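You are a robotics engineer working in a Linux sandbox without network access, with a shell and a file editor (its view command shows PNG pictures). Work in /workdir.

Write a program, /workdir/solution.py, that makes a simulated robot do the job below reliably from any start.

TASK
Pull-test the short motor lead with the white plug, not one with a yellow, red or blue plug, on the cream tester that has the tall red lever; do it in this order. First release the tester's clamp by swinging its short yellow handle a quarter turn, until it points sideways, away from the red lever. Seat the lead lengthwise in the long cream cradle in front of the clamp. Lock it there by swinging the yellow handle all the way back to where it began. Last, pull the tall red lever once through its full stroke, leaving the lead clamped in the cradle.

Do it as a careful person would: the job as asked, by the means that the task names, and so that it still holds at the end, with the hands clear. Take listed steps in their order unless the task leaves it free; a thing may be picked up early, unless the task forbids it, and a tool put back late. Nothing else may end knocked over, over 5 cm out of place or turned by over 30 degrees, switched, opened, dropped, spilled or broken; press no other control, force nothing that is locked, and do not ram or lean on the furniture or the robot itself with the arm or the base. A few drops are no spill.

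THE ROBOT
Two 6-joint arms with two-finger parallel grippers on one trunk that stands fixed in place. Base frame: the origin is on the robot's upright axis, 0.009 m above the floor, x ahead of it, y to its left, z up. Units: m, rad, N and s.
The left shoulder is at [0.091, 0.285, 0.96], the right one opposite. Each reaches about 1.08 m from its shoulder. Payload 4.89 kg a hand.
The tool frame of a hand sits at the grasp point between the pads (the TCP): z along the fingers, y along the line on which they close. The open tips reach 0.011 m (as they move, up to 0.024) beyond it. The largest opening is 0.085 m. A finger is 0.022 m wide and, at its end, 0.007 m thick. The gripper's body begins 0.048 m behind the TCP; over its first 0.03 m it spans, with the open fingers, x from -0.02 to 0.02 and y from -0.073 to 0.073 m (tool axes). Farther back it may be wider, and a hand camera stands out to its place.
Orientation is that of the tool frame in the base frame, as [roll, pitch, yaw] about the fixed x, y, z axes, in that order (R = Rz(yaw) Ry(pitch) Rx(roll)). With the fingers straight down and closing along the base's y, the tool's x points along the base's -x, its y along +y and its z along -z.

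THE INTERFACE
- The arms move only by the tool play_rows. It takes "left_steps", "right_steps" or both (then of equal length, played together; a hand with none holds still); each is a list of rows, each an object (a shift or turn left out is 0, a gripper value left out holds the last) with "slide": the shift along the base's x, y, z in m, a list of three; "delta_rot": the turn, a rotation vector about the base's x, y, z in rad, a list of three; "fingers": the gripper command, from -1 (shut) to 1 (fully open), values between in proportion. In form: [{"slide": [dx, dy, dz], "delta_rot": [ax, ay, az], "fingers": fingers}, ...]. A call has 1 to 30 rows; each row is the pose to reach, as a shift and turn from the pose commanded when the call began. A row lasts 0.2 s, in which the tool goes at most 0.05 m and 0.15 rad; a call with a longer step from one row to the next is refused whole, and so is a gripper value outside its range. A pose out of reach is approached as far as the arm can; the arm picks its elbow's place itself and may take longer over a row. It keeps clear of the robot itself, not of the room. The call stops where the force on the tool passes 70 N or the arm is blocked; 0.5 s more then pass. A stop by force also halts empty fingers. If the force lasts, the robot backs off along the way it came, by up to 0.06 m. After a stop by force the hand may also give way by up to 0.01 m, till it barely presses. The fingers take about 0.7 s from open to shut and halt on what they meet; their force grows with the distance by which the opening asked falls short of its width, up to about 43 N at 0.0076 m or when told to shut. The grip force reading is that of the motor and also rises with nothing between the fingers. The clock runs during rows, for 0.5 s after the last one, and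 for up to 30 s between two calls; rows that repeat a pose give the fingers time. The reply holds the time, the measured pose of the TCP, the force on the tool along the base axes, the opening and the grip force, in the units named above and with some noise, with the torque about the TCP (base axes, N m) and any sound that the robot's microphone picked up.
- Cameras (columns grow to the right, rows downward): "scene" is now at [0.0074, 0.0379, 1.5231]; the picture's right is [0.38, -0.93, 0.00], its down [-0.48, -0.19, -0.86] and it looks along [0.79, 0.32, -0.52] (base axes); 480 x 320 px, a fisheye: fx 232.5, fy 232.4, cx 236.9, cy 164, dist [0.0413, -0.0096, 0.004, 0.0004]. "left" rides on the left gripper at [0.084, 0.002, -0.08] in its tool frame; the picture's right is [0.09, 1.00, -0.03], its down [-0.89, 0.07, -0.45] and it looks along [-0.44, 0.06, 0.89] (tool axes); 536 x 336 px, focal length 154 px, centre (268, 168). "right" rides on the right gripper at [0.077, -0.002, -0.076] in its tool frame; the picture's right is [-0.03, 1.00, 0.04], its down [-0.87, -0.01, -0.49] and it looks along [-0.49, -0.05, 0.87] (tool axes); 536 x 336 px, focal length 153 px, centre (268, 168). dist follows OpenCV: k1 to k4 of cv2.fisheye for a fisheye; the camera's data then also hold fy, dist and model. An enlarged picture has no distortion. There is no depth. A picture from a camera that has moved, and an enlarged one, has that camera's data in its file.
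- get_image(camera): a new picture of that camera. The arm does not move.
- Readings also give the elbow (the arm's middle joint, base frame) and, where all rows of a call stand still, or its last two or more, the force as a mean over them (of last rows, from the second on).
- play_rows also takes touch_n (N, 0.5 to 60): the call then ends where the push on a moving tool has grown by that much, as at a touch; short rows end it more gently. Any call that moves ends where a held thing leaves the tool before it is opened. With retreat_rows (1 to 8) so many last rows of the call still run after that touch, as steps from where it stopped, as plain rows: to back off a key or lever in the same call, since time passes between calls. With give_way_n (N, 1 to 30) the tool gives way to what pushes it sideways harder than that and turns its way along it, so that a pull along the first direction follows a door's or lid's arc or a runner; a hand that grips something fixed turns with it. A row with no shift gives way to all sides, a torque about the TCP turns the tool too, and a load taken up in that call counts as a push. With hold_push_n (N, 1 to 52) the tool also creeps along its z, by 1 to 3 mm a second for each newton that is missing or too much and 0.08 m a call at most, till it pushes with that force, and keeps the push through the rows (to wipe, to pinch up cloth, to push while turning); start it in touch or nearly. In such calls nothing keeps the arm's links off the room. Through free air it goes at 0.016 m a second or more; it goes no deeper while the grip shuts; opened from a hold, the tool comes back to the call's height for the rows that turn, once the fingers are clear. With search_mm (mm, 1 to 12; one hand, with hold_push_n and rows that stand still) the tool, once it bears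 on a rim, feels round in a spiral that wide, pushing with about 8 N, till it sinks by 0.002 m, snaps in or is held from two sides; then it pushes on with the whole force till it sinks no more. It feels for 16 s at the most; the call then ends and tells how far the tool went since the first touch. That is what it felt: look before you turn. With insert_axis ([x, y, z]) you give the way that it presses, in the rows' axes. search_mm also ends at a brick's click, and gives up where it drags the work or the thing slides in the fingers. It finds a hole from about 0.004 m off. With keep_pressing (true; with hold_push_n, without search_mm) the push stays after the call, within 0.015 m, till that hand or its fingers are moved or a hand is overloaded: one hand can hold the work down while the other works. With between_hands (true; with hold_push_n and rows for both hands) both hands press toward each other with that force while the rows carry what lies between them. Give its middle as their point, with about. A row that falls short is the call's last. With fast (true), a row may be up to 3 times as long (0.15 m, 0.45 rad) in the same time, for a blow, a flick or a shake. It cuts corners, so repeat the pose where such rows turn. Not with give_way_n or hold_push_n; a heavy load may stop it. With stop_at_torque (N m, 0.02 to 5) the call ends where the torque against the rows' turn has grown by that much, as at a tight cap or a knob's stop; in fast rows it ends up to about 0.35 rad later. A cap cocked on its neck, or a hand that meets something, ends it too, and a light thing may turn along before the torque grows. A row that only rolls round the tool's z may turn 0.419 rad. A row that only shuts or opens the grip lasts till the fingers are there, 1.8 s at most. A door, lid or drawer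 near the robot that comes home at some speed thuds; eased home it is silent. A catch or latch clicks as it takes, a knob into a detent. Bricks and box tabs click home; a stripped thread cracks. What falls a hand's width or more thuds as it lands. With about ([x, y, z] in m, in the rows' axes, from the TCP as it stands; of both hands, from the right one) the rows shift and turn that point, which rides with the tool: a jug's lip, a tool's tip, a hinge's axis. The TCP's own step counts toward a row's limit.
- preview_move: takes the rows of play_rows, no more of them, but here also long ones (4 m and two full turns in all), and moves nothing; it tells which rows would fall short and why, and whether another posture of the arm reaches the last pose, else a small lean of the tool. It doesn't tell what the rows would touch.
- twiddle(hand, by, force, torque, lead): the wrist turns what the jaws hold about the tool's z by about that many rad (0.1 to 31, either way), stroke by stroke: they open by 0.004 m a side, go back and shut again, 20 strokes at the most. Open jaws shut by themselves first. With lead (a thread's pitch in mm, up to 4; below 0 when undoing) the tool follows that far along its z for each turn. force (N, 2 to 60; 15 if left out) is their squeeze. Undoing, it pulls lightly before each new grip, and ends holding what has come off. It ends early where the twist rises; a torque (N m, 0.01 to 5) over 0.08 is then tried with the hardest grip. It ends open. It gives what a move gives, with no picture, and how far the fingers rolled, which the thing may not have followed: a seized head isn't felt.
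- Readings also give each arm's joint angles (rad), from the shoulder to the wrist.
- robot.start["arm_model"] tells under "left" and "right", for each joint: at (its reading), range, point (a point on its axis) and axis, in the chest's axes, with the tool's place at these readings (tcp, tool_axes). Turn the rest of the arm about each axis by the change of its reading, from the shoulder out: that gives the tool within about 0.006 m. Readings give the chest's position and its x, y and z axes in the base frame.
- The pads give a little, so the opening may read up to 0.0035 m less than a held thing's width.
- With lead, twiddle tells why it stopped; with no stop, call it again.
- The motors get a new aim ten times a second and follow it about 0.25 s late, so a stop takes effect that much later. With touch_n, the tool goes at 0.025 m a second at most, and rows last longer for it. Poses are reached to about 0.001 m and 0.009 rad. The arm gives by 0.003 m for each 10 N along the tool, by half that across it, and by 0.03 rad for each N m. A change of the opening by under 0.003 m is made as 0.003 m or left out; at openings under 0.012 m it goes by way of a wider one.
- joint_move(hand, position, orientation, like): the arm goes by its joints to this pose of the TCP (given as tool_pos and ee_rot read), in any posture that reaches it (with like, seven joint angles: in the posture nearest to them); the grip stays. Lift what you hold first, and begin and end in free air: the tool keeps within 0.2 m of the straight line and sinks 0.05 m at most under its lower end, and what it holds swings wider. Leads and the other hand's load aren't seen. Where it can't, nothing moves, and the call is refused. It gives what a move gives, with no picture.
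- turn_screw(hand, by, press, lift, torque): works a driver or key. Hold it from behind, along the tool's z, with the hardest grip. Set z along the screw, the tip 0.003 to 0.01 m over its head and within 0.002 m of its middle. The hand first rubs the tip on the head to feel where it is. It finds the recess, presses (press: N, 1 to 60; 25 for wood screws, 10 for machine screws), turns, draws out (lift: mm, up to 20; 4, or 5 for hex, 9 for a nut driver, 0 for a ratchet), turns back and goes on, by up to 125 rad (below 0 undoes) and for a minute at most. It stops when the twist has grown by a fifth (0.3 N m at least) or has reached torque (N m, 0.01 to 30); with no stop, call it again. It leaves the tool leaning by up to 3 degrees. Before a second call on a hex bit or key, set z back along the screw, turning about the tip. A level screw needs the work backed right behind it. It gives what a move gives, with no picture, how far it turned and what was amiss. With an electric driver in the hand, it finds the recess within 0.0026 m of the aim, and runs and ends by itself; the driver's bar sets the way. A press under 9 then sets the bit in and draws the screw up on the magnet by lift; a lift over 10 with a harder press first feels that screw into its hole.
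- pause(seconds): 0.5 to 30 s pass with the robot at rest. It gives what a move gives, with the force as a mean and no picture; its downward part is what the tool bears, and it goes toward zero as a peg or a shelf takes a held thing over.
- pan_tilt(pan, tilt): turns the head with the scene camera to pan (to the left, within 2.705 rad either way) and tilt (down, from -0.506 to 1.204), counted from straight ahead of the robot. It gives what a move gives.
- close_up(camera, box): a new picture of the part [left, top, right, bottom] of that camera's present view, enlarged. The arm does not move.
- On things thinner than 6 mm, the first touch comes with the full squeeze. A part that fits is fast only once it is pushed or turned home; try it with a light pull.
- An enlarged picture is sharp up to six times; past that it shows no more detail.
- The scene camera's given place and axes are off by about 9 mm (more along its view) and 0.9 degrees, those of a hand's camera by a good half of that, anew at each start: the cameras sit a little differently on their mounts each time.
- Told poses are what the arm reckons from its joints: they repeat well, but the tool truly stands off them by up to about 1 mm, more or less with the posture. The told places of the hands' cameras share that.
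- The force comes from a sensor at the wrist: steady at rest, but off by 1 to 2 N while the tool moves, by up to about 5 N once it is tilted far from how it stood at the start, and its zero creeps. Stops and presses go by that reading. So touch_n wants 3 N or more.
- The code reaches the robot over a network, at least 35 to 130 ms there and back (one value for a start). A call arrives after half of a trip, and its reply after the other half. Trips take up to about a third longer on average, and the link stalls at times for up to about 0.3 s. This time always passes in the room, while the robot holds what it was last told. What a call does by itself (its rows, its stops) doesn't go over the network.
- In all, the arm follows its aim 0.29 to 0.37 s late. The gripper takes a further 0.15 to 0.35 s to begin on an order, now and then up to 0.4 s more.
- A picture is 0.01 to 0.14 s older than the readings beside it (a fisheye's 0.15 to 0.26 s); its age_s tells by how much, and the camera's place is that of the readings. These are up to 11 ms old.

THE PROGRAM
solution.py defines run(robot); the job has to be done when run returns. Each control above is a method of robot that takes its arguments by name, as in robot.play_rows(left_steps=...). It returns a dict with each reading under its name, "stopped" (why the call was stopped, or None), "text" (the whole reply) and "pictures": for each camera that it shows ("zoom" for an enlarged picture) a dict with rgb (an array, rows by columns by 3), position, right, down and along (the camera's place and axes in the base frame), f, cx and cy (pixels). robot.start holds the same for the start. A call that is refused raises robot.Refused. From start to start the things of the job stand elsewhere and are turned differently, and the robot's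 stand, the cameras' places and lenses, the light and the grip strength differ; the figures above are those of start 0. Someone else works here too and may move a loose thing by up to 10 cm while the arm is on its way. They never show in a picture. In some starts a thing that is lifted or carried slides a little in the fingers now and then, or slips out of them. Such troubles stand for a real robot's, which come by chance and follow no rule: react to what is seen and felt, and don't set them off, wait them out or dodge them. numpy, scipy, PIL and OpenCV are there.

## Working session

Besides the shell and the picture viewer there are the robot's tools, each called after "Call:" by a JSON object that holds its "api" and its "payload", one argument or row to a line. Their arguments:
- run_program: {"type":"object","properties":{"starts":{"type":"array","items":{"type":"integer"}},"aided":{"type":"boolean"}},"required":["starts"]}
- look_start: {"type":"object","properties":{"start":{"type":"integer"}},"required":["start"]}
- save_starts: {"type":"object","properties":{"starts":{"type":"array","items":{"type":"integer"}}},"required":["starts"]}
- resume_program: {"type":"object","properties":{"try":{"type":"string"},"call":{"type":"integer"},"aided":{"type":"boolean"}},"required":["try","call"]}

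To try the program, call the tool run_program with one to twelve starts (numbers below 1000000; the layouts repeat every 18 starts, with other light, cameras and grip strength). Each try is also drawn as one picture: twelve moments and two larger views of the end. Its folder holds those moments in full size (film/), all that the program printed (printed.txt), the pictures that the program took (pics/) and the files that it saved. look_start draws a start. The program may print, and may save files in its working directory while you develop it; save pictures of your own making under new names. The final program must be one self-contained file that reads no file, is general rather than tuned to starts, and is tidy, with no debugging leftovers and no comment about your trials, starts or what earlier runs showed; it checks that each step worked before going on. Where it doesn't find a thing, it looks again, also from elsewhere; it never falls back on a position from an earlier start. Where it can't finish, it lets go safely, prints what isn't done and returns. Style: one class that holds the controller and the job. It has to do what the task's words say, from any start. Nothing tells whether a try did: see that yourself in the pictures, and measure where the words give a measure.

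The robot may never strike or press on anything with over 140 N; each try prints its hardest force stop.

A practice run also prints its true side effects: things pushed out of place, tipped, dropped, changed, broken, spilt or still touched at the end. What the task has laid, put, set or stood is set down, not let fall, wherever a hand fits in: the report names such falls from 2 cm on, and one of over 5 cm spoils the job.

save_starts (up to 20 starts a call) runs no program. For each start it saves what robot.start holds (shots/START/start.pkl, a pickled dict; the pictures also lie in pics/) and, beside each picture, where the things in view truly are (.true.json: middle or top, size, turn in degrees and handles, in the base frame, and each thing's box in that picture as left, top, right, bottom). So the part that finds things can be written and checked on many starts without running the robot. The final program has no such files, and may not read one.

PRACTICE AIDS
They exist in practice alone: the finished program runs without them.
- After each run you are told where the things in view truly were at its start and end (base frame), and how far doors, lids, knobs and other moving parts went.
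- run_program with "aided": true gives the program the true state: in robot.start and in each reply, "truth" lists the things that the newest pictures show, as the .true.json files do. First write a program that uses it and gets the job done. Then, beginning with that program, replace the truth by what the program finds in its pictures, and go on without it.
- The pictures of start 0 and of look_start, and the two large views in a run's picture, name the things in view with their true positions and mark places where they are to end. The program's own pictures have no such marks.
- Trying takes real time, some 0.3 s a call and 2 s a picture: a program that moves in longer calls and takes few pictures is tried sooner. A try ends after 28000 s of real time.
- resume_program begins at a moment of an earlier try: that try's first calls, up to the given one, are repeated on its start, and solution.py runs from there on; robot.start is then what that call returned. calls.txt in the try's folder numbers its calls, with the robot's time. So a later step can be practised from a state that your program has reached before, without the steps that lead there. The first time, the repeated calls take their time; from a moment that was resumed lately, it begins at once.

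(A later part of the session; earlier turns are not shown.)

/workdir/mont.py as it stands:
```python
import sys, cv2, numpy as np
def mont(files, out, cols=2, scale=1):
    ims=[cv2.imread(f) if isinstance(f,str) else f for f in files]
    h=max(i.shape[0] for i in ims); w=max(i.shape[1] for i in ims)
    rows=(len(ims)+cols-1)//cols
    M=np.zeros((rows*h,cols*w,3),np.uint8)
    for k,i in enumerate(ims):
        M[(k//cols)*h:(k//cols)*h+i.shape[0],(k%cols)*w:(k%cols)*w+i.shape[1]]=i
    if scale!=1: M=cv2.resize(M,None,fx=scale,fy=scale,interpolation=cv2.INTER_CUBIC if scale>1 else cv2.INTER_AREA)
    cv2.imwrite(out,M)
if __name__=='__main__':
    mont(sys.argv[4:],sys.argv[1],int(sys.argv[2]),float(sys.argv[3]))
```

View /workdir/tmp/m.png

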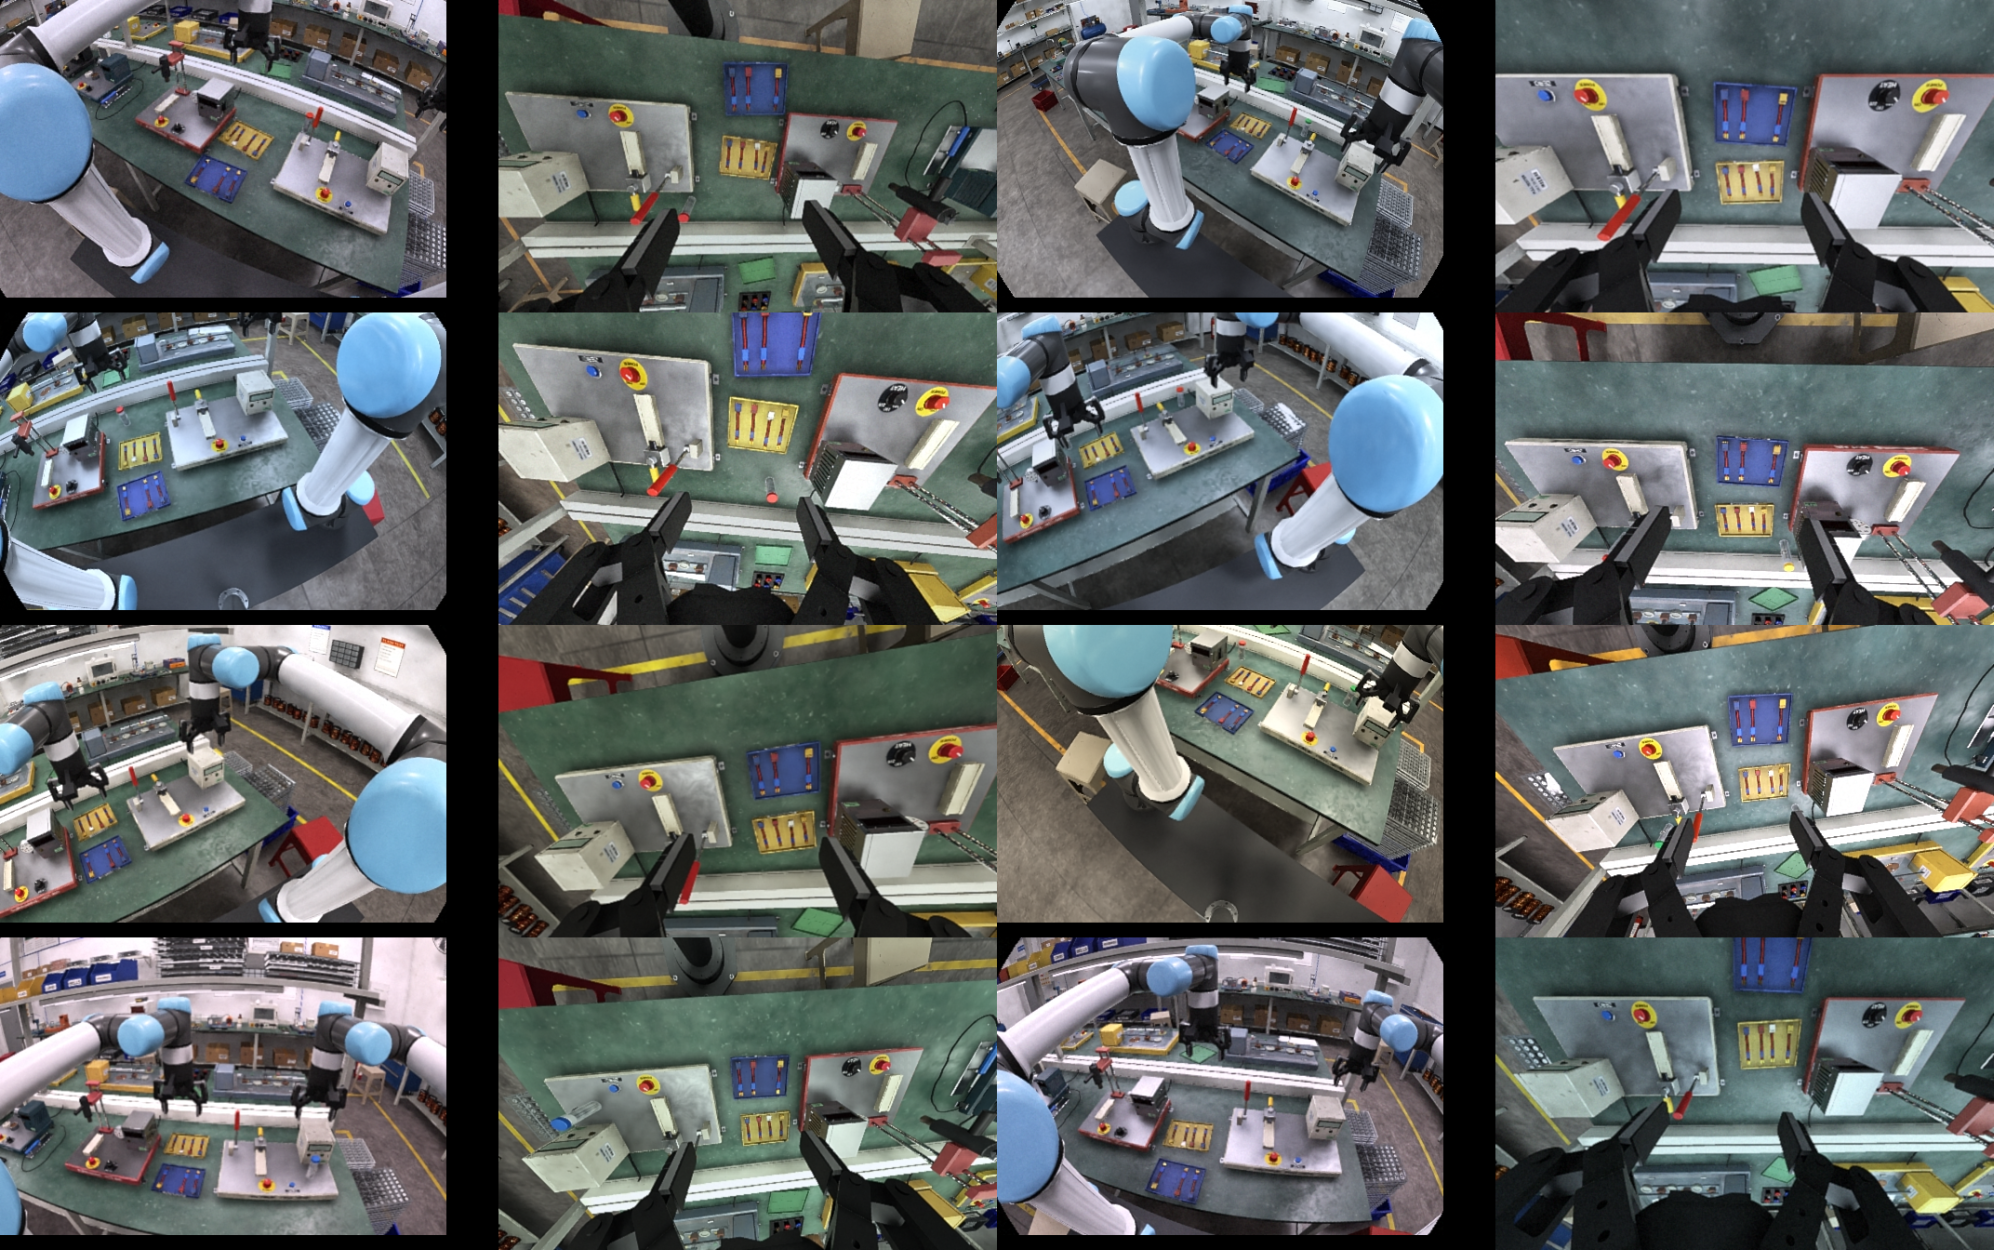

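View /workdir/tmp/m2.png

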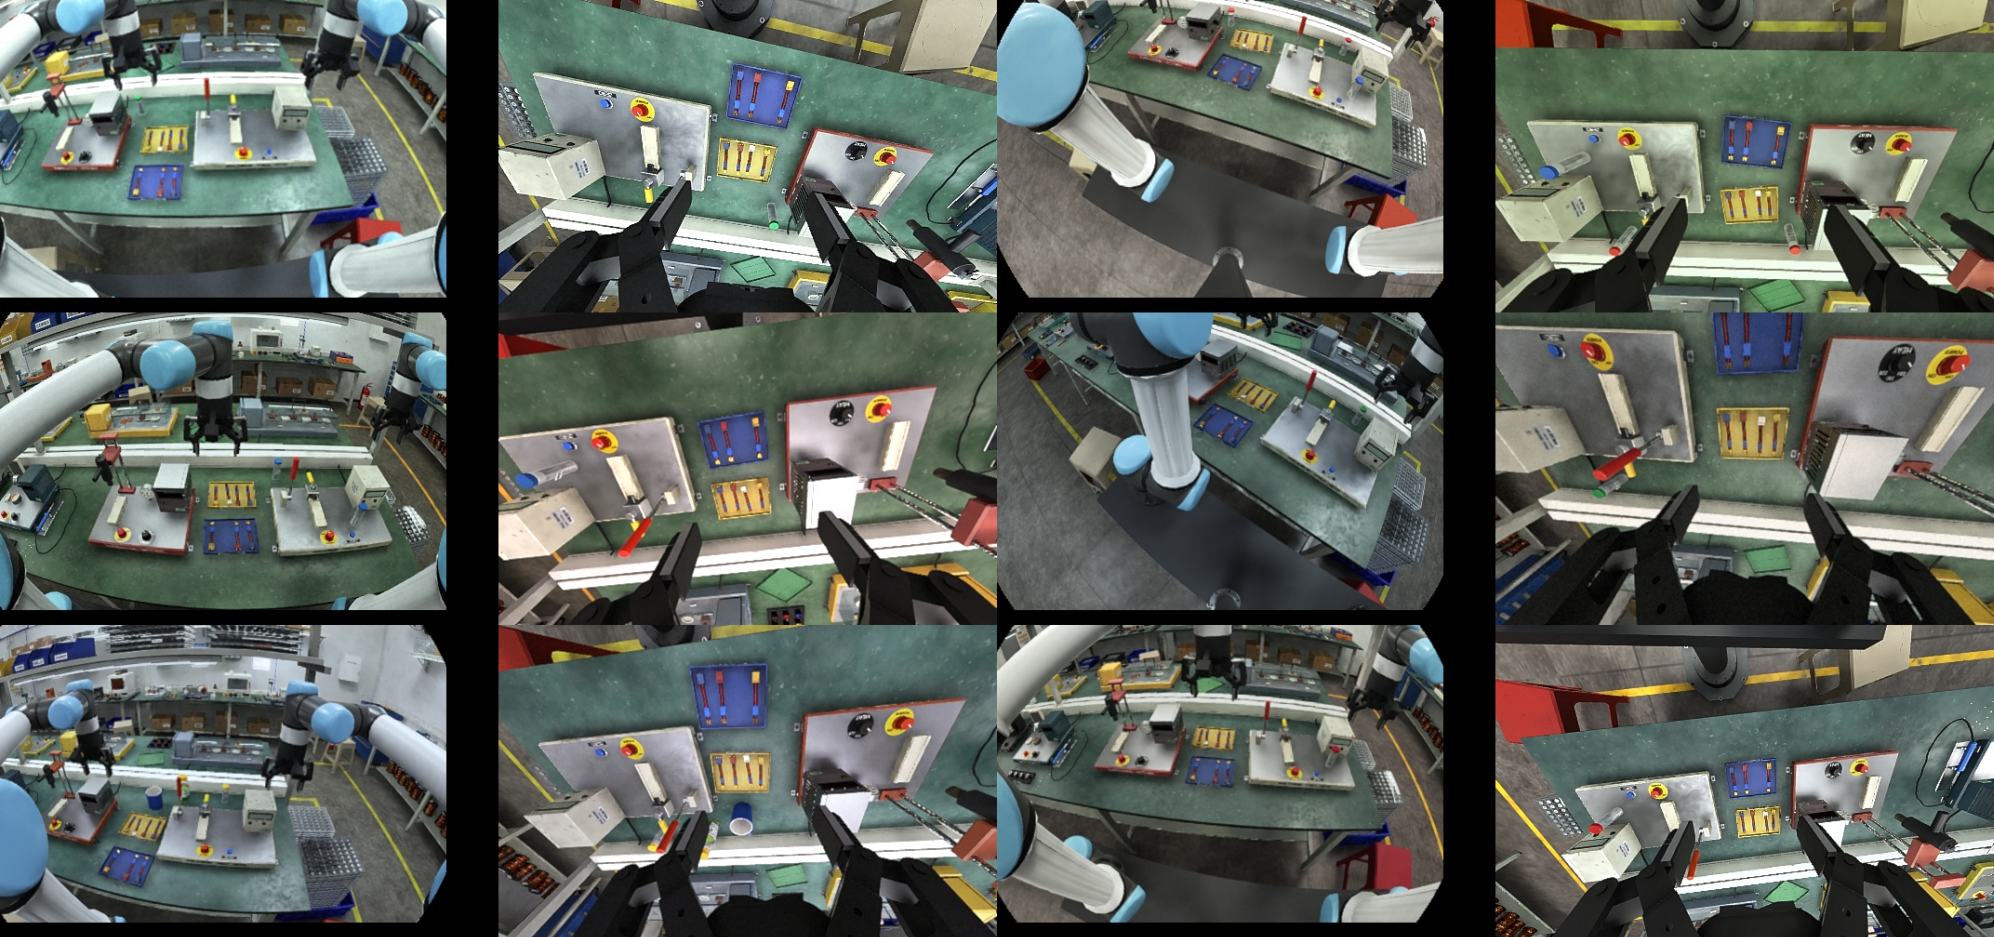

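```bash
cd /workdir && cat > solution.py <<'E'
import numpy as np
from scipy.spatial.transform import Rotation as Rot
DOWN=np.diag([-1.,1.,-1.])
def Rz(a): return Rot.from_rotvec([0,0,a]).as_matrix()
def Ry(a): return Rot.from_rotvec([0,a,0]).as_matrix()
class J:
    def __init__(s,robot):
        s.r=robot; s.last=robot.start
    def pose(s,h):
        return np.array(s.last[h+'_tool_pos']),Rot.from_euler('xyz',s.last[h+'_ee_rot']).as_matrix()
    def move(s,h,p,R,**kw):
        p0,R0=s.pose(h)
        d=np.array(p)-p0; rv=Rot.from_matrix(R@R0.T).as_rotvec()
        n=int(max(1,np.ceil(np.linalg.norm(d)/0.04),np.ceil(np.linalg.norm(rv)/0.13)))
        rows=[dict(slide=(d*k/n).tolist(),delta_rot=(rv*k/n).tolist()) for k in range(1,n+1)]
        s.last=s.r.play_rows(**{h+'_steps':rows+rows[-1:]},**kw)
        print('move',np.round(p,4),s.pose(h)[0],s.last['stopped'],list(s.last['pictures']))
def run(robot):
    j=J(robot)
    tr=robot.start['truth']
    print(type(tr), str(tr)[:300])
    if isinstance(tr,dict): tr=tr['things']
    T={t['name']:t for t in tr}
    c=np.array(T['pull tester cradle']['top']); yaw=np.radians(T['pull tester cradle']['yaw']+90)
    B=Rz(yaw)
    j.move('left',[0.70,0.433,0.90],DOWN)
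    print(j.last['text'])
    r=robot.get_image(camera='left'); print(r['text'], r.keys())
    r=robot.close_up(camera='left',box=[208,60,328,180]); print(r['text'],{a:(b if a!='rgb' else b.shape) for a,b in r['pictures']['zoom'].items()})
    j.move('left',[0.70,0.433,1.10],DOWN)
    j.move('left',c+B@[0.05,0,0.26],B@DOWN)
    robot.get_image(camera='left')
    robot.close_up(camera='left',box=[168,30,368,200])
    j.move('left',c+B@[0.06,-0.01,0.10],B@DOWN)
    robot.get_image(camera='left')
    robot.close_up(camera='left',box=[188,30,368,230])
    j.move('left',c+B@[-0.06,-0.0,0.08],B@Ry(-0.5)@DOWN)
    robot.get_image(camera='left')
    robot.close_up(camera='left',box=[188,30,368,230])
    j.move('left',c+B@[-0.06,-0.0,0.3],B@DOWN)
    j.move('left',[0.55,0.433,1.15],DOWN)
    j.move('right',c+B@[0.06,-0.1,0.26],B@Rz(np.pi/2)@DOWN)
    robot.get_image(camera='right')
    j.move('right',c+B@[0.06,-0.05,0.12],B@Rz(np.pi/2)@DOWN)
    robot.get_image(camera='right')
    robot.close_up(camera='right',box=[168,120,368,260])
    j.move('right',c+B@[0.06,-0.1,0.26],B@Rz(np.pi/2)@DOWN)
    j.move('right',[0.54,-0.25,1.15],DOWN)
    robot.close_up(camera='scene',box=[240,180,340,280])
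E
```

```text
(no output)
```

Call:
{"api": "run_program", "payload": {
  "starts": [0],
  "aided": true
}}

```text
start 0: the program ran to its end; ended at 28 s after 23 calls; force stops 0; side effects: none; picture: runs/003_start0/film.png
truly, at the start (base frame, m): pull tester clamp middle [0.756, 0.063, 0.867], turned to 90.0 degrees (shut 0.0, open 90.0); finished motor lead middle [0.671, 0.433, 0.78], turned -95.0 degrees; pull tester cradle top [0.621, 0.068, 0.836], turned -92.0 degrees; pull tester lever middle [0.695, 0.171, 0.947], turned to -0.0 degrees (shut 0.0, open 60.0); pull tester zero button middle [0.508, -0.044, 0.823], slid to -0.0 (shut 0.0, open 0.004); pull tester power switch middle [0.512, 0.051, 0.83], turned to 0.0 degrees (shut 0.0, open 90.0); pull tester jaw middle [0.682, 0.066, 0.843], turned to 92.0 degrees (shut 0.0, open 94.0); finished motor lead middle [0.676, 0.385, 0.78], turned -91.0 degrees; finished motor lead middle [0.674, 0.338, 0.78], turned -92.0 degrees; sleeved lead tray middle [0.474, 0.413, 0.778], turned -94.0 degrees; crimped motor lead middle [0.472, 0.39, 0.78], turned -95.0 degrees; finished motor lead middle [0.685, 0.473, 0.78], turned -92.0 degrees; crimped lead tray middle [0.679, 0.408, 0.778], turned -94.0 degrees; crimped motor lead middle [0.47, 0.344, 0.78], turned -92.0 degrees; crimped motor lead middle [0.481, 0.48, 0.78], turned -95.0 degrees; shim tube middle [0.795, 0.304, 0.822], turned 100.0 degrees
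truly, at the end (base frame, m): pull tester clamp middle [0.756, 0.063, 0.867], turned to 90.0 degrees (shut 0.0, open 90.0); finished motor lead middle [0.671, 0.433, 0.78], turned -95.0 degrees; pull tester cradle top [0.621, 0.068, 0.836], turned -92.0 degrees; pull tester lever middle [0.695, 0.171, 0.947], turned to -0.0 degrees (shut 0.0, open 60.0); sleeved lead tray middle [0.474, 0.413, 0.778], turned -94.0 degrees; crimped motor lead middle [0.481, 0.48, 0.78], turned -95.0 degrees; crimped motor lead middle [0.472, 0.39, 0.78], turned -95.0 degrees; pull tester zero button middle [0.508, -0.044, 0.823], slid to -0.0 (shut 0.0, open 0.004); finished motor lead middle [0.676, 0.385, 0.78], turned -91.0 degrees; finished motor lead middle [0.685, 0.473, 0.78], turned -92.0 degrees; crimped motor lead middle [0.47, 0.344, 0.78], turned -92.0 degrees; finished motor lead middle [0.674, 0.338, 0.78], turned -92.0 degrees; crimped lead tray middle [0.679, 0.408, 0.778], turned -94.0 degrees; sleeve heater heat dial middle [0.539, 0.685, 0.83], turned to 0.0 degrees (shut 0.0, open 100.0); shim tube middle [0.795, 0.304, 0.822], turned 100.0 degrees; pull tester power switch middle [0.512, 0.051, 0.83], turned to 0.0 degrees (shut 0.0, open 90.0)
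truly, parts that move: pull tester clamp turns from 0 (shut) to 90 (open) degrees: 90 at the start, 90 to 90 on the way, 90 at the end; pull tester lever turns from 0 (shut) to 60 (open) degrees: -0 at the start, -0 to -0 on the way, -0 at the end; pull tester zero button slides from 0 (shut) to 4 (open) mm: -0 at the start, -0 to -0 on the way, -0 at the end; pull tester power switch turns from 0 (shut) to 90 (open) degrees: 0 at the start, 0 to 0 on the way, 0 at the end; pull tester jaw turns from 0 (shut) to 94 (open) degrees: 92 at the start, 92 to 92 on the way, 92 at the end; sleeve heater heat dial turns from 0 (shut) to 100 (open) degrees: 0 at the start, 0 to 0 on the way, 0 at the end; sleeve heater nozzle slides from 0 (shut) to 80 (open) mm: 0 at the start, 0 to 0 on the way, 0 at the end
<class 'list'> [{'name': 'pull tester clamp', 'centre': [0.756, 0.063, 0.867], 'handles': [[0.77, 0.062, 0.867]], 'moves': 'turns', 'axis': [0.0, 0.0, 1.0], 'pivot': [0.721, 0.064, 0.867], 'now': 90.0, 'shut_open': [0.0, 90.0]}, {'name': 'finished motor lead', 'centre': [0.671, 0.433, 0.78], 'size': [0.018, 0.118,
move [0.7   0.433 0.9  ] [0.7001 0.4323 0.9007] None []
clock: 2.5
left_tool_pos: [0.7001, 0.4323, 0.9007]
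left_ee_rot: [-3.138, -0.002, -3.138]
left_ft_force: [-0.1, 0.5, 0.2]
left_torque: [-0.06, -0.02, 0.0]
left_width: 0.0851
left_finger_force: 0.0
left_joint angles: [-0.232, 0.459, 0.0, 1.642, 2.1, 1.569, -0.229]
left_elbow: [0.2449, 0.456, 1.341]
right_tool_pos: [0.5449, -0.133, 1.1458]
right_ee_rot: [3.141, 0.002, 3.14]
right_ft_force: [-0.1, 0.0, 0.1]
right_torque: [-0.02, -0.01, -0.01]
right_width: 0.0851
right_finger_force: 0.0
right_joint angles: [0.295, 0.129, 0.0, 1.424, 1.555, 1.571, 0.295]
right_elbow: [0.111, -0.397, 1.3812]
left joints allow a turn about the tool's z of: [2.793, -3.142]
chest position: [0.0, -0.0001, 0.96]
chest axes: [[1.0, -0.0001, 0.0], [0.0001, 1.0, 0.0], [0.0, 0.0, 1.0]]
head pan, tilt: [0.386, 0.545]
taken dict_keys(['stopped', 'text', 'taken', 'truth', 'pictures'])
2.80 times; it has an f, cx and cy of its own {'position': array([0.6159, 0.4342, 0.98  ]), 'right': array([-0.091 ,  0.9956,  0.0215]), 'down': array([0.8924, 0.072 , 0.4455]), 'along': array([ 0.442 ,  0.0597, -0.895 ]), 'f': 431.1, 'cx': 268.0, 'cy': 302.4, 'age_s': 0.036, 'rgb': (336, 536, 3)}
move [0.7   0.433 1.1  ] [0.6998 0.4336 1.0999] None []
move [0.671  0.0663 1.096 ] [0.6708 0.0657 1.0957] None []
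move [0.6806 0.0559 0.936 ] [0.6807 0.0562 0.9363] None []
move [0.561  0.0701 0.916 ] [0.561  0.0699 0.9154] None []
move [0.561  0.0701 1.136 ] [0.5608 0.0707 1.1362] None []
move [0.55  0.433 1.15 ] [0.55   0.433  1.1498] None []
move [ 0.6775 -0.034   1.096 ] [ 0.6776 -0.0338  1.0958] None []
move [0.6792 0.0159 0.956 ] [0.6792 0.0158 0.9559] None []
move [ 0.6775 -0.034   1.096 ] [ 0.6772 -0.0344  1.0963] None []
move [ 0.54 -0.25  1.15] [ 0.5401 -0.2503  1.1498] None []
```

```bash
cd /workdir && ls runs/003_start0 runs/003_start0/pics runs/003_start0/film; cat runs/003_start0/calls.txt | cut -c1-150 | head -30; python3 mont.py tmp/m.png 3 1.2 $(ls runs/003_start0/pics/*.png | grep -v 000_)
```

```text
runs/003_start0:
calls.txt
film
film.png
pics
printed.txt
solution.py

runs/003_start0/film:
00_0s.png
01_0s.png
02_8s.png
03_8s.png
04_15s.png
05_15s.png
06_21s.png
07_21s.png
08_28s.png
09_28s.png
10_28s.png
11_28s.png

runs/003_start0/pics:
000_left.json
000_left.png
000_right.json
000_right.png
000_scene.json
000_scene.png
002_left.json
002_left.png
003_zoom.json
003_zoom.png
007_left.json
007_left.png
008_zoom.json
008_zoom.png
010_left.json
010_left.png
011_zoom.json
011_zoom.png
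013_left.json
013_left.png
014_zoom.json
014_zoom.png
020_right.json
020_right.png
022_right.json
022_right.png
023_zoom.json
023_zoom.png
027_zoom.json
027_zoom.png
1 2.5 s play_rows
2 2.8 s get_image
3 3.0 s close_up
4 4.9 s play_rows
5 7.9 s play_rows
6 8.1 s get_image
7 8.2 s close_up
8 10.1 s play_rows
9 10.3 s get_image
10 10.4 s close_up
11 12.2 s play_rows
12 12.3 s get_image
13 12.5 s close_up
14 14.6 s play_rows
15 17.5 s play_rows
16 20.9 s play_rows
17 21.0 s get_image
18 22.7 s play_rows
19 22.9 s get_image
20 23.0 s close_up
21 24.7 s play_rows
22 28.1 s play_rows
23 28.2 s close_up
```

View /workdir/tmp/m.png

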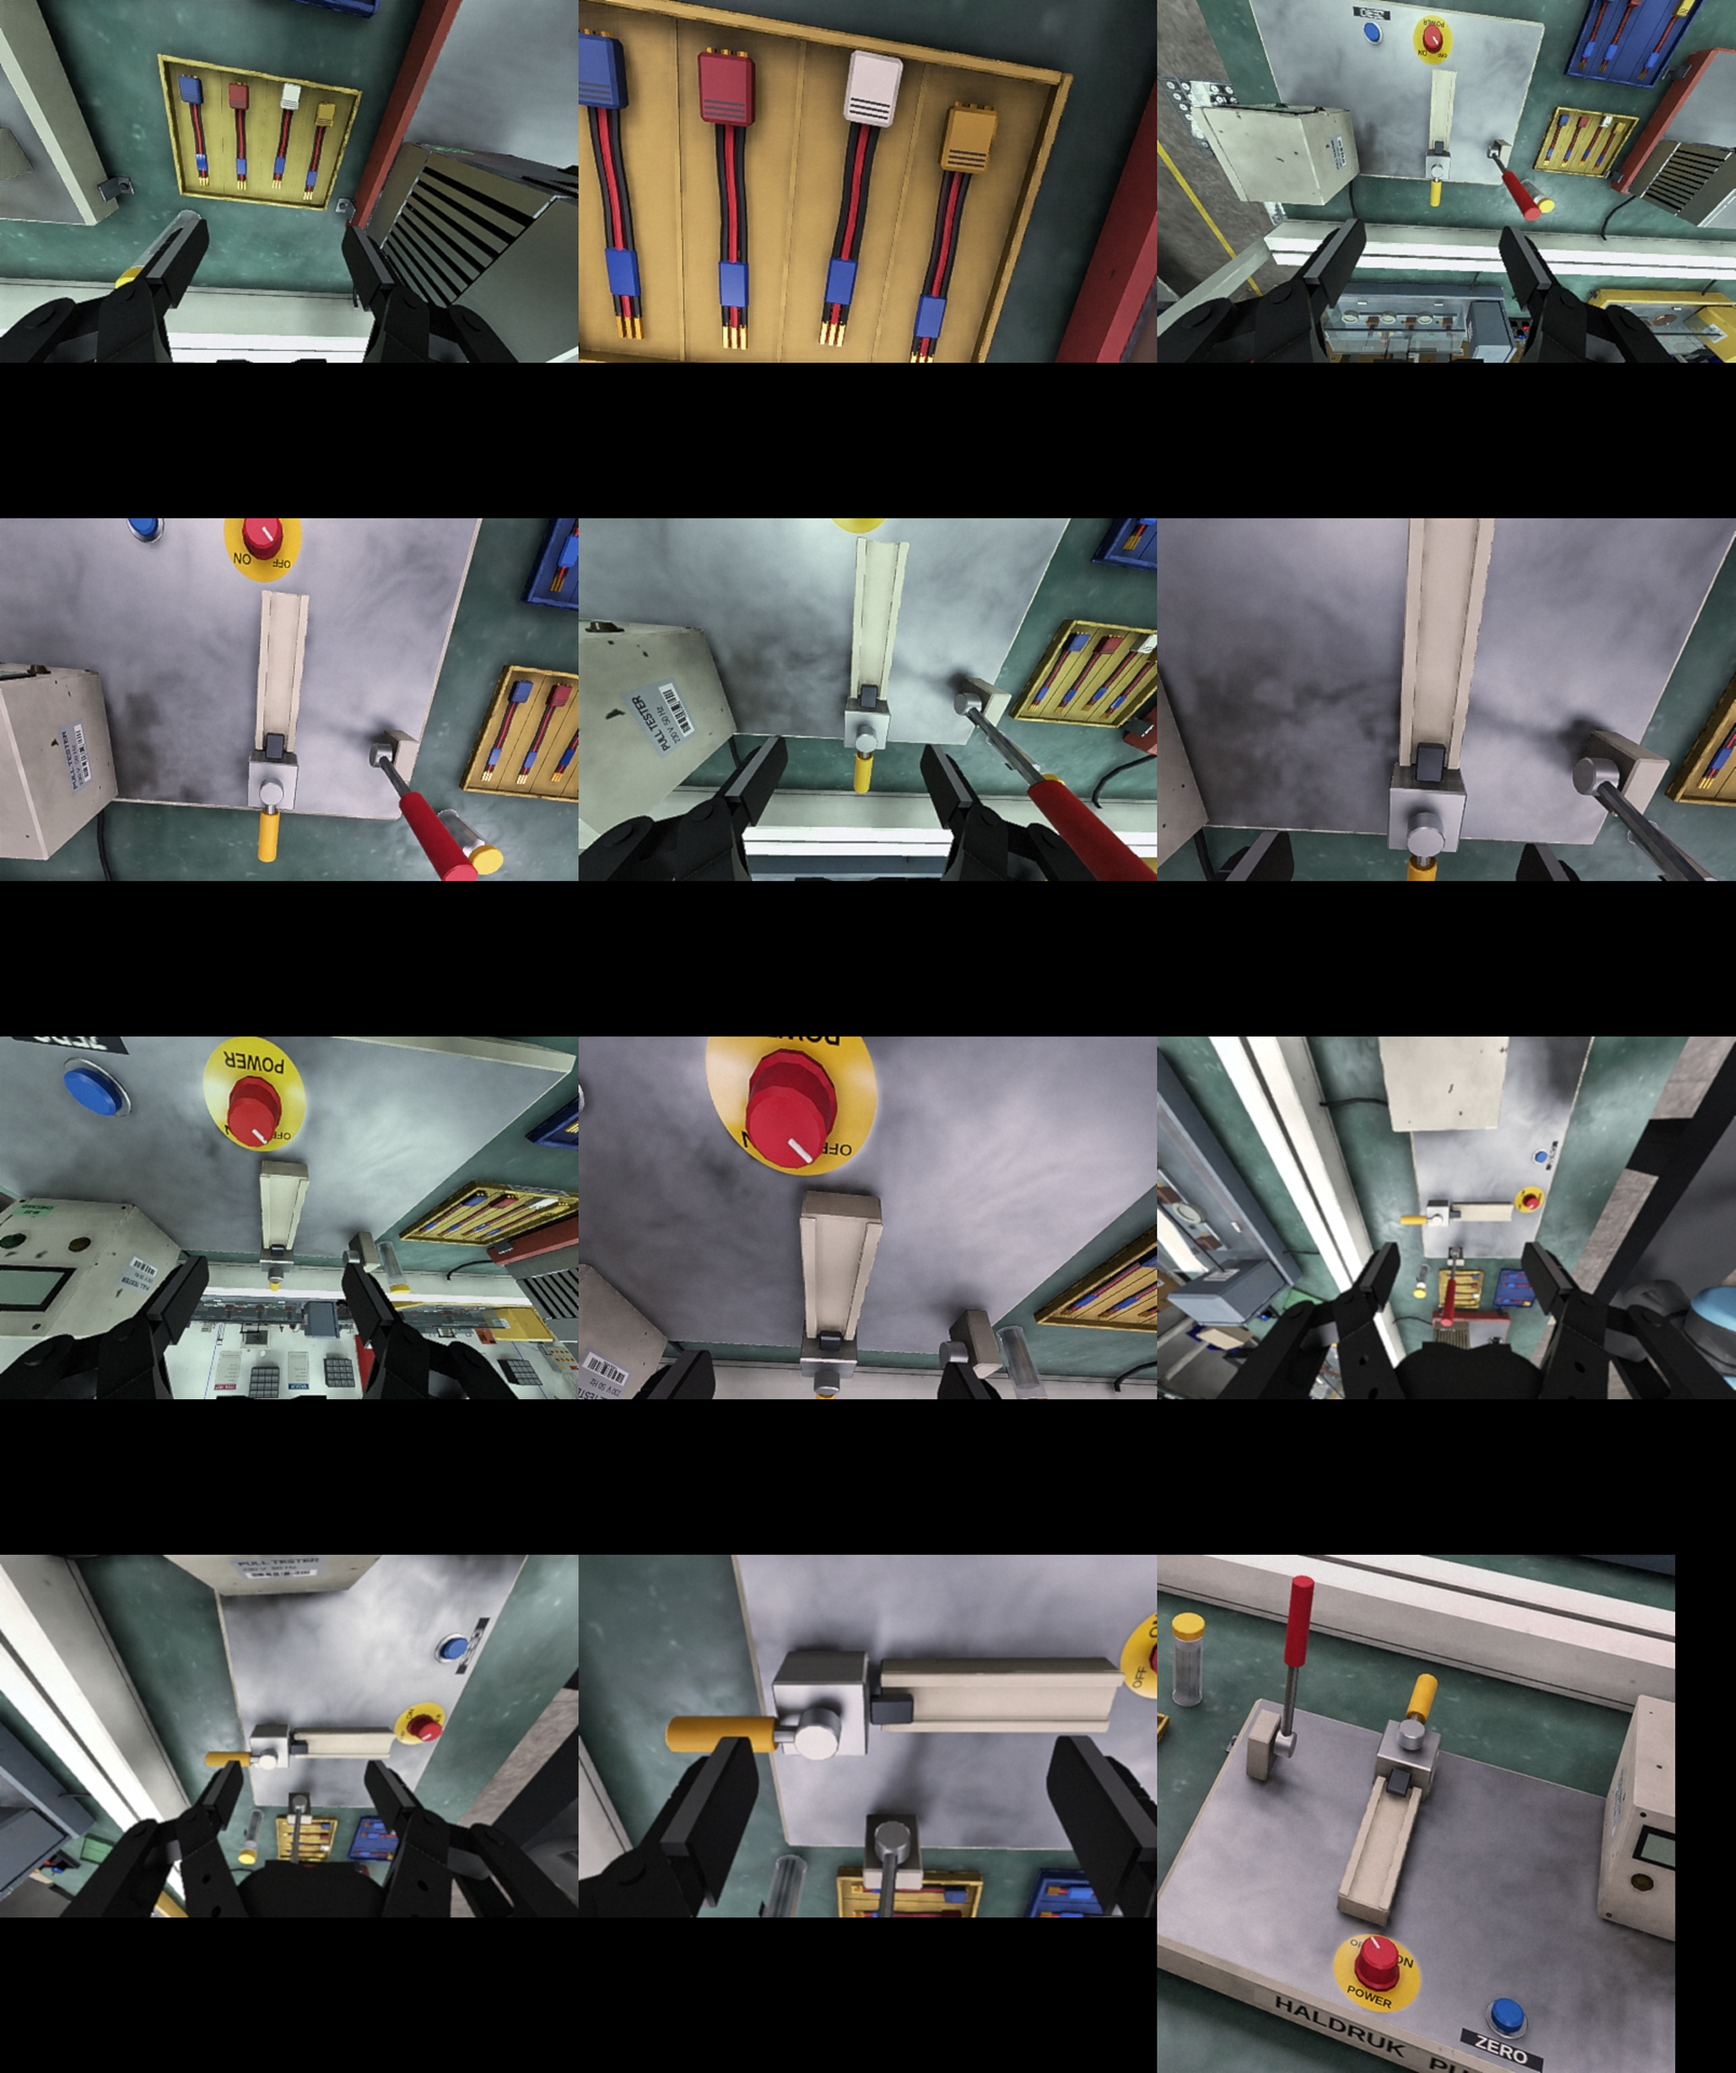

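Call:
{"api": "save_starts", "payload": {
  "starts": [18,19,20,21,22,23,24,25,26,27,28,29,30,31,32,33,34,35]
}}

```text
shots/18: start.pkl, pics/000_scene.true.json, pics/000_right.true.json, pics/000_left.true.json
shots/19: start.pkl, pics/000_scene.true.json, pics/000_right.true.json, pics/000_left.true.json
shots/20: start.pkl, pics/000_scene.true.json, pics/000_right.true.json, pics/000_left.true.json
shots/21: start.pkl, pics/000_scene.true.json, pics/000_right.true.json, pics/000_left.true.json
shots/22: start.pkl, pics/000_scene.true.json, pics/000_right.true.json, pics/000_left.true.json
shots/23: start.pkl, pics/000_scene.true.json, pics/000_right.true.json, pics/000_left.true.json
shots/24: start.pkl, pics/000_scene.true.json, pics/000_right.true.json, pics/000_left.true.json
shots/25: start.pkl, pics/000_scene.true.json, pics/000_right.true.json, pics/000_left.true.json
shots/26: start.pkl, pics/000_scene.true.json, pics/000_right.true.json, pics/000_left.true.json
shots/27: start.pkl, pics/000_scene.true.json, pics/000_right.true.json, pics/000_left.true.json
shots/28: start.pkl, pics/000_scene.true.json, pics/000_right.true.json, pics/000_left.true.json
shots/29: start.pkl, pics/000_scene.true.json, pics/000_right.true.json, pics/000_left.true.json
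shots/30: start.pkl, pics/000_scene.true.json, pics/000_right.true.json, pics/000_left.true.json
shots/31: start.pkl, pics/000_scene.true.json, pics/000_right.true.json, pics/000_left.true.json
shots/32: start.pkl, pics/000_scene.true.json, pics/000_right.true.json, pics/000_left.true.json
shots/33: start.pkl, pics/000_scene.true.json, pics/000_right.true.json, pics/000_left.true.json
shots/34: start.pkl, pics/000_scene.true.json, pics/000_right.true.json, pics/000_left.true.json
shots/35: start.pkl, pics/000_scene.true.json, pics/000_right.true.json, pics/000_left.true.json
```

```bash
cd /workdir && cat > tr.py <<'E'
import json,pickle,numpy as np
def truth(s):
    T={}
    for c in ('scene','left','right'):
        for t in json.load(open(f'shots/{s}/pics/000_{c}.true.json'))['things']:
            T[(t['name'],tuple(t.get('centre',t.get('top',[]))))]=t
    return list(T.values())
def start(s): return pickle.load(open(f'shots/{s}/start.pkl','rb'))
E
python3 - <<'E'
from tr import *
np.set_printoptions(precision=4,suppress=True,linewidth=200)
acc={}
for s in sorted(range(36),key=lambda s:(s%18,s)):
    T=truth(s); D={t['name']:t for t in T}
    c=np.array(D['pull tester cradle']['top'])
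    a=np.array(D['pull tester clamp']['handles'][0])-c; b=np.array(D['pull tester lever']['pivot'])-c
    yaw=(np.arctan2(a[1],a[0])+np.arctan2(b[1],b[0])-np.arctan2(.105,.06)+np.radians(D['pull tester cradle']['yaw']+90))/3
    R=np.array([[np.cos(yaw),-np.sin(yaw),0],[np.sin(yaw),np.cos(yaw),0],[0,0,1]])
    o=f'{s} {c} {np.degrees(yaw):.0f} cl {D["pull tester clamp"]["now"]} lv {D["pull tester lever"]["now"]} '
    for t in T:
        if t['name'].startswith('pull tester'):
            for k in ('centre','pivot','handles'):
                if k in t: acc.setdefault(t['name']+' '+k,[]).append((np.ravel(t[k])-c)@R)
        elif 'lead' not in t['name'] and 'heater' not in t['name'] and 'cap' not in t['name'] and 'lid' not in t['name']:
            o+=f"| {t['name']} {np.round((np.array(t['centre'])-c)@R,3)[:2]} top {t['foot_top_z'][1]-c[2]:.3f}"
        elif t['name']=='crimped lead tray': o+=f"| TRAY {np.round((np.array(t['centre'])-c)@R,3)}"
        if 'size' in t and 'lead' in t['name']: acc.setdefault(t['name']+' size',[]).append(t['size'])
    print(o)
for k,v in acc.items(): print(k,np.mean(v,0),np.std(v,0))
E
```

```text
0 [0.621 0.068 0.836] -2 cl 90.0 lv -0.0 | TRAY [ 0.045  0.342 -0.058]| shim tube [0.165 0.242] top 0.037
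18 [0.621 0.068 0.836] -2 cl 90.0 lv -0.0 | TRAY [ 0.045  0.341 -0.058]
1 [ 0.597 -0.185  0.847] 1 cl 90.0 lv -0.0 | iced tea bottle [-0.056 -0.181] top 0.183| TRAY [ 0.016  0.291 -0.058]
19 [ 0.597 -0.185  0.847] 1 cl 90.0 lv -0.0 | TRAY [ 0.016  0.291 -0.058]
2 [ 0.564 -0.088  0.848] -0 cl 90.0 lv -0.0 | TRAY [ 0.007  0.265 -0.058]| single cream carton [0.22  0.335] top 0.068
20 [ 0.564 -0.088  0.848] -0 cl 90.0 lv -0.0 | flux cleaner jug [0.218 0.374] top 0.207| TRAY [ 0.007  0.265 -0.058]
3 [ 0.622 -0.217  0.851] 6 cl 90.0 lv -0.0 | bearing tube [-0.026 -0.123] top 0.082| TRAY [-0.061  0.336 -0.058]
21 [ 0.622 -0.217  0.851] 6 cl 90.0 lv -0.0 | bearing tube [-0.026 -0.123] top 0.082| TRAY [-0.061  0.336 -0.058]
4 [ 0.595 -0.114  0.838] -5 cl 90.0 lv -0.0 | TRAY [ 0.021  0.352 -0.058]
22 [ 0.595 -0.114  0.838] -5 cl 90.0 lv -0.0 | TRAY [ 0.022  0.352 -0.058]
5 [0.649 0.113 0.854] 1 cl 90.0 lv -0.0 | TRAY [ 0.144  0.331 -0.058]
23 [0.649 0.113 0.854] 1 cl 90.0 lv -0.0 
6 [ 0.552 -0.136  0.839] -4 cl 90.0 lv -0.0 | TRAY [-0.002  0.303 -0.058]| shaft tube [0.192 0.362] top 0.037
24 [ 0.552 -0.136  0.839] -4 cl 90.0 lv -0.0 
7 [ 0.714 -0.229  0.848] 4 cl 90.0 lv -0.0 
25 [ 0.714 -0.229  0.848] 4 cl 90.0 lv -0.0 | shaft tube [-0.095 -0.195] top 0.082| shim tube [-0.01  -0.129] top 0.082
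8 [ 0.662 -0.169  0.84 ] 7 cl 90.0 lv -0.0 
26 [ 0.662 -0.169  0.84 ] 7 cl 90.0 lv -0.0 
9 [0.665 0.129 0.837] 6 cl 90.0 lv -0.0 
27 [0.665 0.129 0.837] 6 cl 90.0 lv -0.0 | shaft tube [-0.033 -0.162] top 0.082| TRAY [ 0.089  0.323 -0.058]
10 [ 0.689 -0.069  0.85 ] 1 cl 90.0 lv -0.0 | bearing tube [-0.058 -0.198] top 0.082
28 [ 0.689 -0.069  0.85 ] 1 cl 90.0 lv -0.0 | bearing tube [-0.058 -0.198] top 0.082
11 [ 0.589 -0.002  0.84 ] 6 cl 90.0 lv -0.0 | TRAY [-0.019  0.331 -0.058]
29 [ 0.589 -0.002  0.84 ] 6 cl 90.0 lv -0.0 | TRAY [-0.019  0.331 -0.058]
12 [ 0.677 -0.131  0.843] -5 cl 90.0 lv -0.0 | TRAY [ 0.014  0.291 -0.058]
30 [ 0.677 -0.131  0.843] -5 cl 90.0 lv -0.0 | TRAY [ 0.014  0.291 -0.058]
13 [ 0.695 -0.079  0.839] 1 cl 90.0 lv -0.0 | bearing tube [-0.05  -0.168] top 0.082
31 [ 0.695 -0.079  0.839] 1 cl 90.0 lv -0.0 | shaft tube [-0.043 -0.169] top 0.082
14 [ 0.55  -0.307  0.854] 1 cl 90.0 lv -0.0 | bearing tube [-0.053 -0.145] top 0.082
32 [ 0.55  -0.307  0.854] 1 cl 90.0 lv -0.0 | bearing tube [-0.057 -0.19 ] top 0.082| bearing tube [ 0.008 -0.115] top 0.082
15 [0.581 0.064 0.85 ] -1 cl 90.0 lv -0.0 | TRAY [ 0.063  0.33  -0.058]
33 [0.581 0.064 0.85 ] -1 cl 90.0 lv -0.0 | TRAY [ 0.063  0.33  -0.058]
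16 [0.656 0.123 0.85 ] 1 cl 90.0 lv -0.0 | TRAY [ 0.018  0.281 -0.058]
34 [0.656 0.123 0.85 ] 1 cl 90.0 lv -0.0 | TRAY [ 0.018  0.281 -0.058]
17 [ 0.709 -0.128  0.853] 5 cl 90.0 lv -0.0 | shaft tube [-0.046 -0.189] top 0.082
35 [ 0.709 -0.128  0.853] 5 cl 90.0 lv -0.0 | shaft tube [-0.046 -0.189] top 0.082
pull tester clamp centre [0.1352 0.0001 0.0311] [0.0004 0.0004 0.0002]
pull tester clamp pivot [0.1001 0.0001 0.0311] [0.0004 0.0005 0.0002]
pull tester clamp handles [0.1488 0.0001 0.0311] [0.0003 0.0003 0.0002]
finished motor lead size [0.018 0.118 0.011] [0. 0. 0.]
pull tester lever centre [0.0696 0.1051 0.1111] [0.0005 0.0004 0.0002]
pull tester lever pivot [0.0599 0.105  0.0151] [0.0003 0.0005 0.0002]
pull tester lever handles [0.0729 0.1051 0.1443] [0.0004 0.0003 0.0005]
pull tester zero button centre [-0.1079 -0.1175 -0.0127] [0.0005 0.0006 0.0005]
pull tester zero button handles [-0.1079 -0.1175 -0.0077] [0.0005 0.0006 0.0005]
pull tester power switch centre [-0.108  -0.0226 -0.0062] [0.0004 0.0006 0.0004]
pull tester power switch pivot [-0.108  -0.0226 -0.0197] [0.0004 0.0006 0.0005]
pull tester power switch handles [-0.108  -0.0226 -0.0037] [0.0004 0.0006 0.0005]
pull tester jaw centre [0.0611 0.     0.0075] [0.0002 0.0004 0.0005]
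pull tester jaw pivot [ 0.0725 -0.0001  0.008 ] [0.0004 0.0003 0.    ]
sleeved lead tray size [0.192 0.147 0.014] [0. 0. 0.]
crimped motor lead size [0.018 0.118 0.011] [0. 0. 0.]
crimped lead tray size [0.192 0.147 0.014] [0. 0. 0.]
```

```bash
cd /workdir && cat > explib.py <<'E'
import numpy as np
from scipy.spatial.transform import Rotation as Rot
np.set_printoptions(precision=4,suppress=True,linewidth=200)
DOWN=np.diag([-1.,1.,-1.])
def Rz(a): return Rot.from_rotvec([0,0,a]).as_matrix()
def Ry(a): return Rot.from_rotvec([0,a,0]).as_matrix()
def Rx(a): return Rot.from_rotvec([a,0,0]).as_matrix()
class J:
    def __init__(s,robot):
        s.r=robot; s.last=robot.start; s.cmd={h:s.pose(h) for h in ('left','right')}
    def pose(s,h):
        return np.array(s.last[h+'_tool_pos']),Rot.from_euler('xyz',s.last[h+'_ee_rot']).as_matrix()
    def path(s,h,poses,w=None,step=0.04,hold=1,tag='',**kw):
        p0,R0=s.cmd[h]; rows=[]; pa,Ra=p0,R0
        for p,R in poses:
            d=np.array(p)-pa; rv=Rot.from_matrix(R@Ra.T).as_rotvec()
            n=int(max(1,np.ceil(np.linalg.norm(d)/step),np.ceil(np.linalg.norm(rv)/0.13)))
            for k in range(1,n+1):
                rows.append(dict(slide=(pa+d*k/n-p0).tolist(),delta_rot=Rot.from_matrix(Rot.from_rotvec(rv*k/n).as_matrix()@Ra@R0.T).as_rotvec().tolist()))
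            pa,Ra=np.array(p),R
        rows+=rows[-1:]*hold
        if w is not None:
            for r in rows: r['fingers']=w/0.0425-1
        s.last=s.r.play_rows(**{h+'_steps':rows},**kw)
        s.cmd[h]=s.pose(h) if s.last['stopped'] or kw.get('give_way_n') else (pa,Ra)
        L=s.last
        if tag or L['stopped']: print(tag,'err',(s.pose(h)[0]-pa)*1000,'F',L[h+'_ft_force'],'T',L[h+'_torque'],'w',L[h+'_width'],L[h+'_finger_force'],L['stopped'],[l for l in L['text'].split('\n') if not l.startswith(('clock','left','right','chest','head'))])
    def move(s,h,p,R,**kw): s.path(h,[(p,R)],**kw)
    def grip(s,h,w,**kw): s.path(h,[s.cmd[h]],w=w,hold=2,**kw)
    def zoom(s,cam,P,half):
        pic=s.r.get_image(camera=cam)['pictures'][cam]
        d=np.array(P)-pic['position']; x,y,z=d@pic['right'],d@pic['down'],d@pic['along']
        k=1
        if cam=='scene':
            r=np.hypot(x,y)/z; th=np.arctan(r); k=th*(1+pic['dist'][0]*th**2)/r
        u,v=pic['cx']+pic['f']*x/z*k,pic['cy']+pic['f']*y/z*k
        return s.r.close_up(camera=cam,box=[int(u-half*1.5),int(v-half),int(u+half*1.5),int(v+half)])
    def truth(s,cam='scene',names=('clamp','lever','jaw')):
        tr=s.r.get_image(camera=cam)['truth']
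        print('   truth',[(t['name'][-5:],t.get('now')) for t in tr if t['name'].endswith(names)])
        return tr
E
cat explib.py > solution.py; cat >> solution.py <<'E'
def run(robot):
    j=J(robot)
    T={t['name']:t for t in robot.start['truth']}
    c=np.array(T['pull tester cradle']['top']); yaw=np.radians(-2.25)
    B=Rz(yaw)
    h='right'
    def cl(a,z=0.0): return (c+B@(np.array([0.1,0,0.031+0.010+z])+Rz(a)@[0.052,0,0]),B@Rz(a)@DOWN)
    j.move(h,*cl(0,0.2),w=0.035)
    j.move(h,*cl(0),tag='down')
    j.grip(h,0,tag='grip')
    print([ (t['name'],t.get('now')) for t in j.last['truth']][:3])
    for a in (-10,-30,-60,-80,-88,-90,-92,-94):
        j.move(h,*cl(np.radians(a)),tag=f'a{a}',step=0.005) if abs(a)>85 or a==-10 else j.path(h,[cl(np.radians(b)) for b in np.linspace(prev,a,6)[1:]],tag=f'a{a}')
        prev=a
        print('   ',[ (t['name'],t.get('now')) for t in j.last['truth'] if 'clamp' in t['name']])
    j.grip(h,0.03,tag='open')
    j.move(h,*cl(np.radians(-90),0.05))
    j.truth()
    # side look at the cradle
    j.move(h,c+B@[0.0,-0.03,0.07],B@Rz(np.pi/2)@Ry(-0.6)@DOWN,w=0.085)
    j.zoom(h,c+B@[0.06,0,0],60)
    j.move(h,c+B@[0.0,-0.03,0.28],B@DOWN,w=0.04)
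    # lever
    def lv(a,z=0.0): return (c+B@(np.array([0.06,0.105,0.015+z])+Ry(0.1-a)@[0,0,0.15]),B@Ry(-a*0.5)@DOWN)
    j.move(h,*lv(0,0.1))
    j.move(h,*lv(0),tag='down',step=0.02)
    j.grip(h,0,tag='grip')
    prev=0
    for a in (5,15,30,45,55,58,60,62):
        j.path(h,[lv(np.radians(b)) for b in np.linspace(prev,a,5)[1:]],tag=f'a{a}'); prev=a
        print('   ',[ (t['name'],t.get('now')) for t in j.last['truth'] if 'lever' in t['name']])
    j.truth()
    for a in (45,20):
        j.path(h,[lv(np.radians(b)) for b in np.linspace(prev,a,7)[1:]],tag=f'a{a}'); prev=a
    j.grip(h,0.04,tag='open')
    j.move(h,*lv(np.radians(20),0.1))
    j.truth()
    j.move(h,[0.54,-0.25,1.15],DOWN)
    h='left'
    j.move(h,[0.66,0.42,1.05],Rz(-np.pi/2)@DOWN)
    j.move(h,[0.64,0.42,0.86],Rz(-np.pi/2)@Ry(-0.3)@DOWN)
    j.zoom(h,[0.674,0.338,0.78],45)
    j.zoom(h,[0.671,0.433,0.78],70)
    j.move(h,[0.66,0.42,1.05],Rz(-np.pi/2)@DOWN)
E
```

```text
(no output)
```

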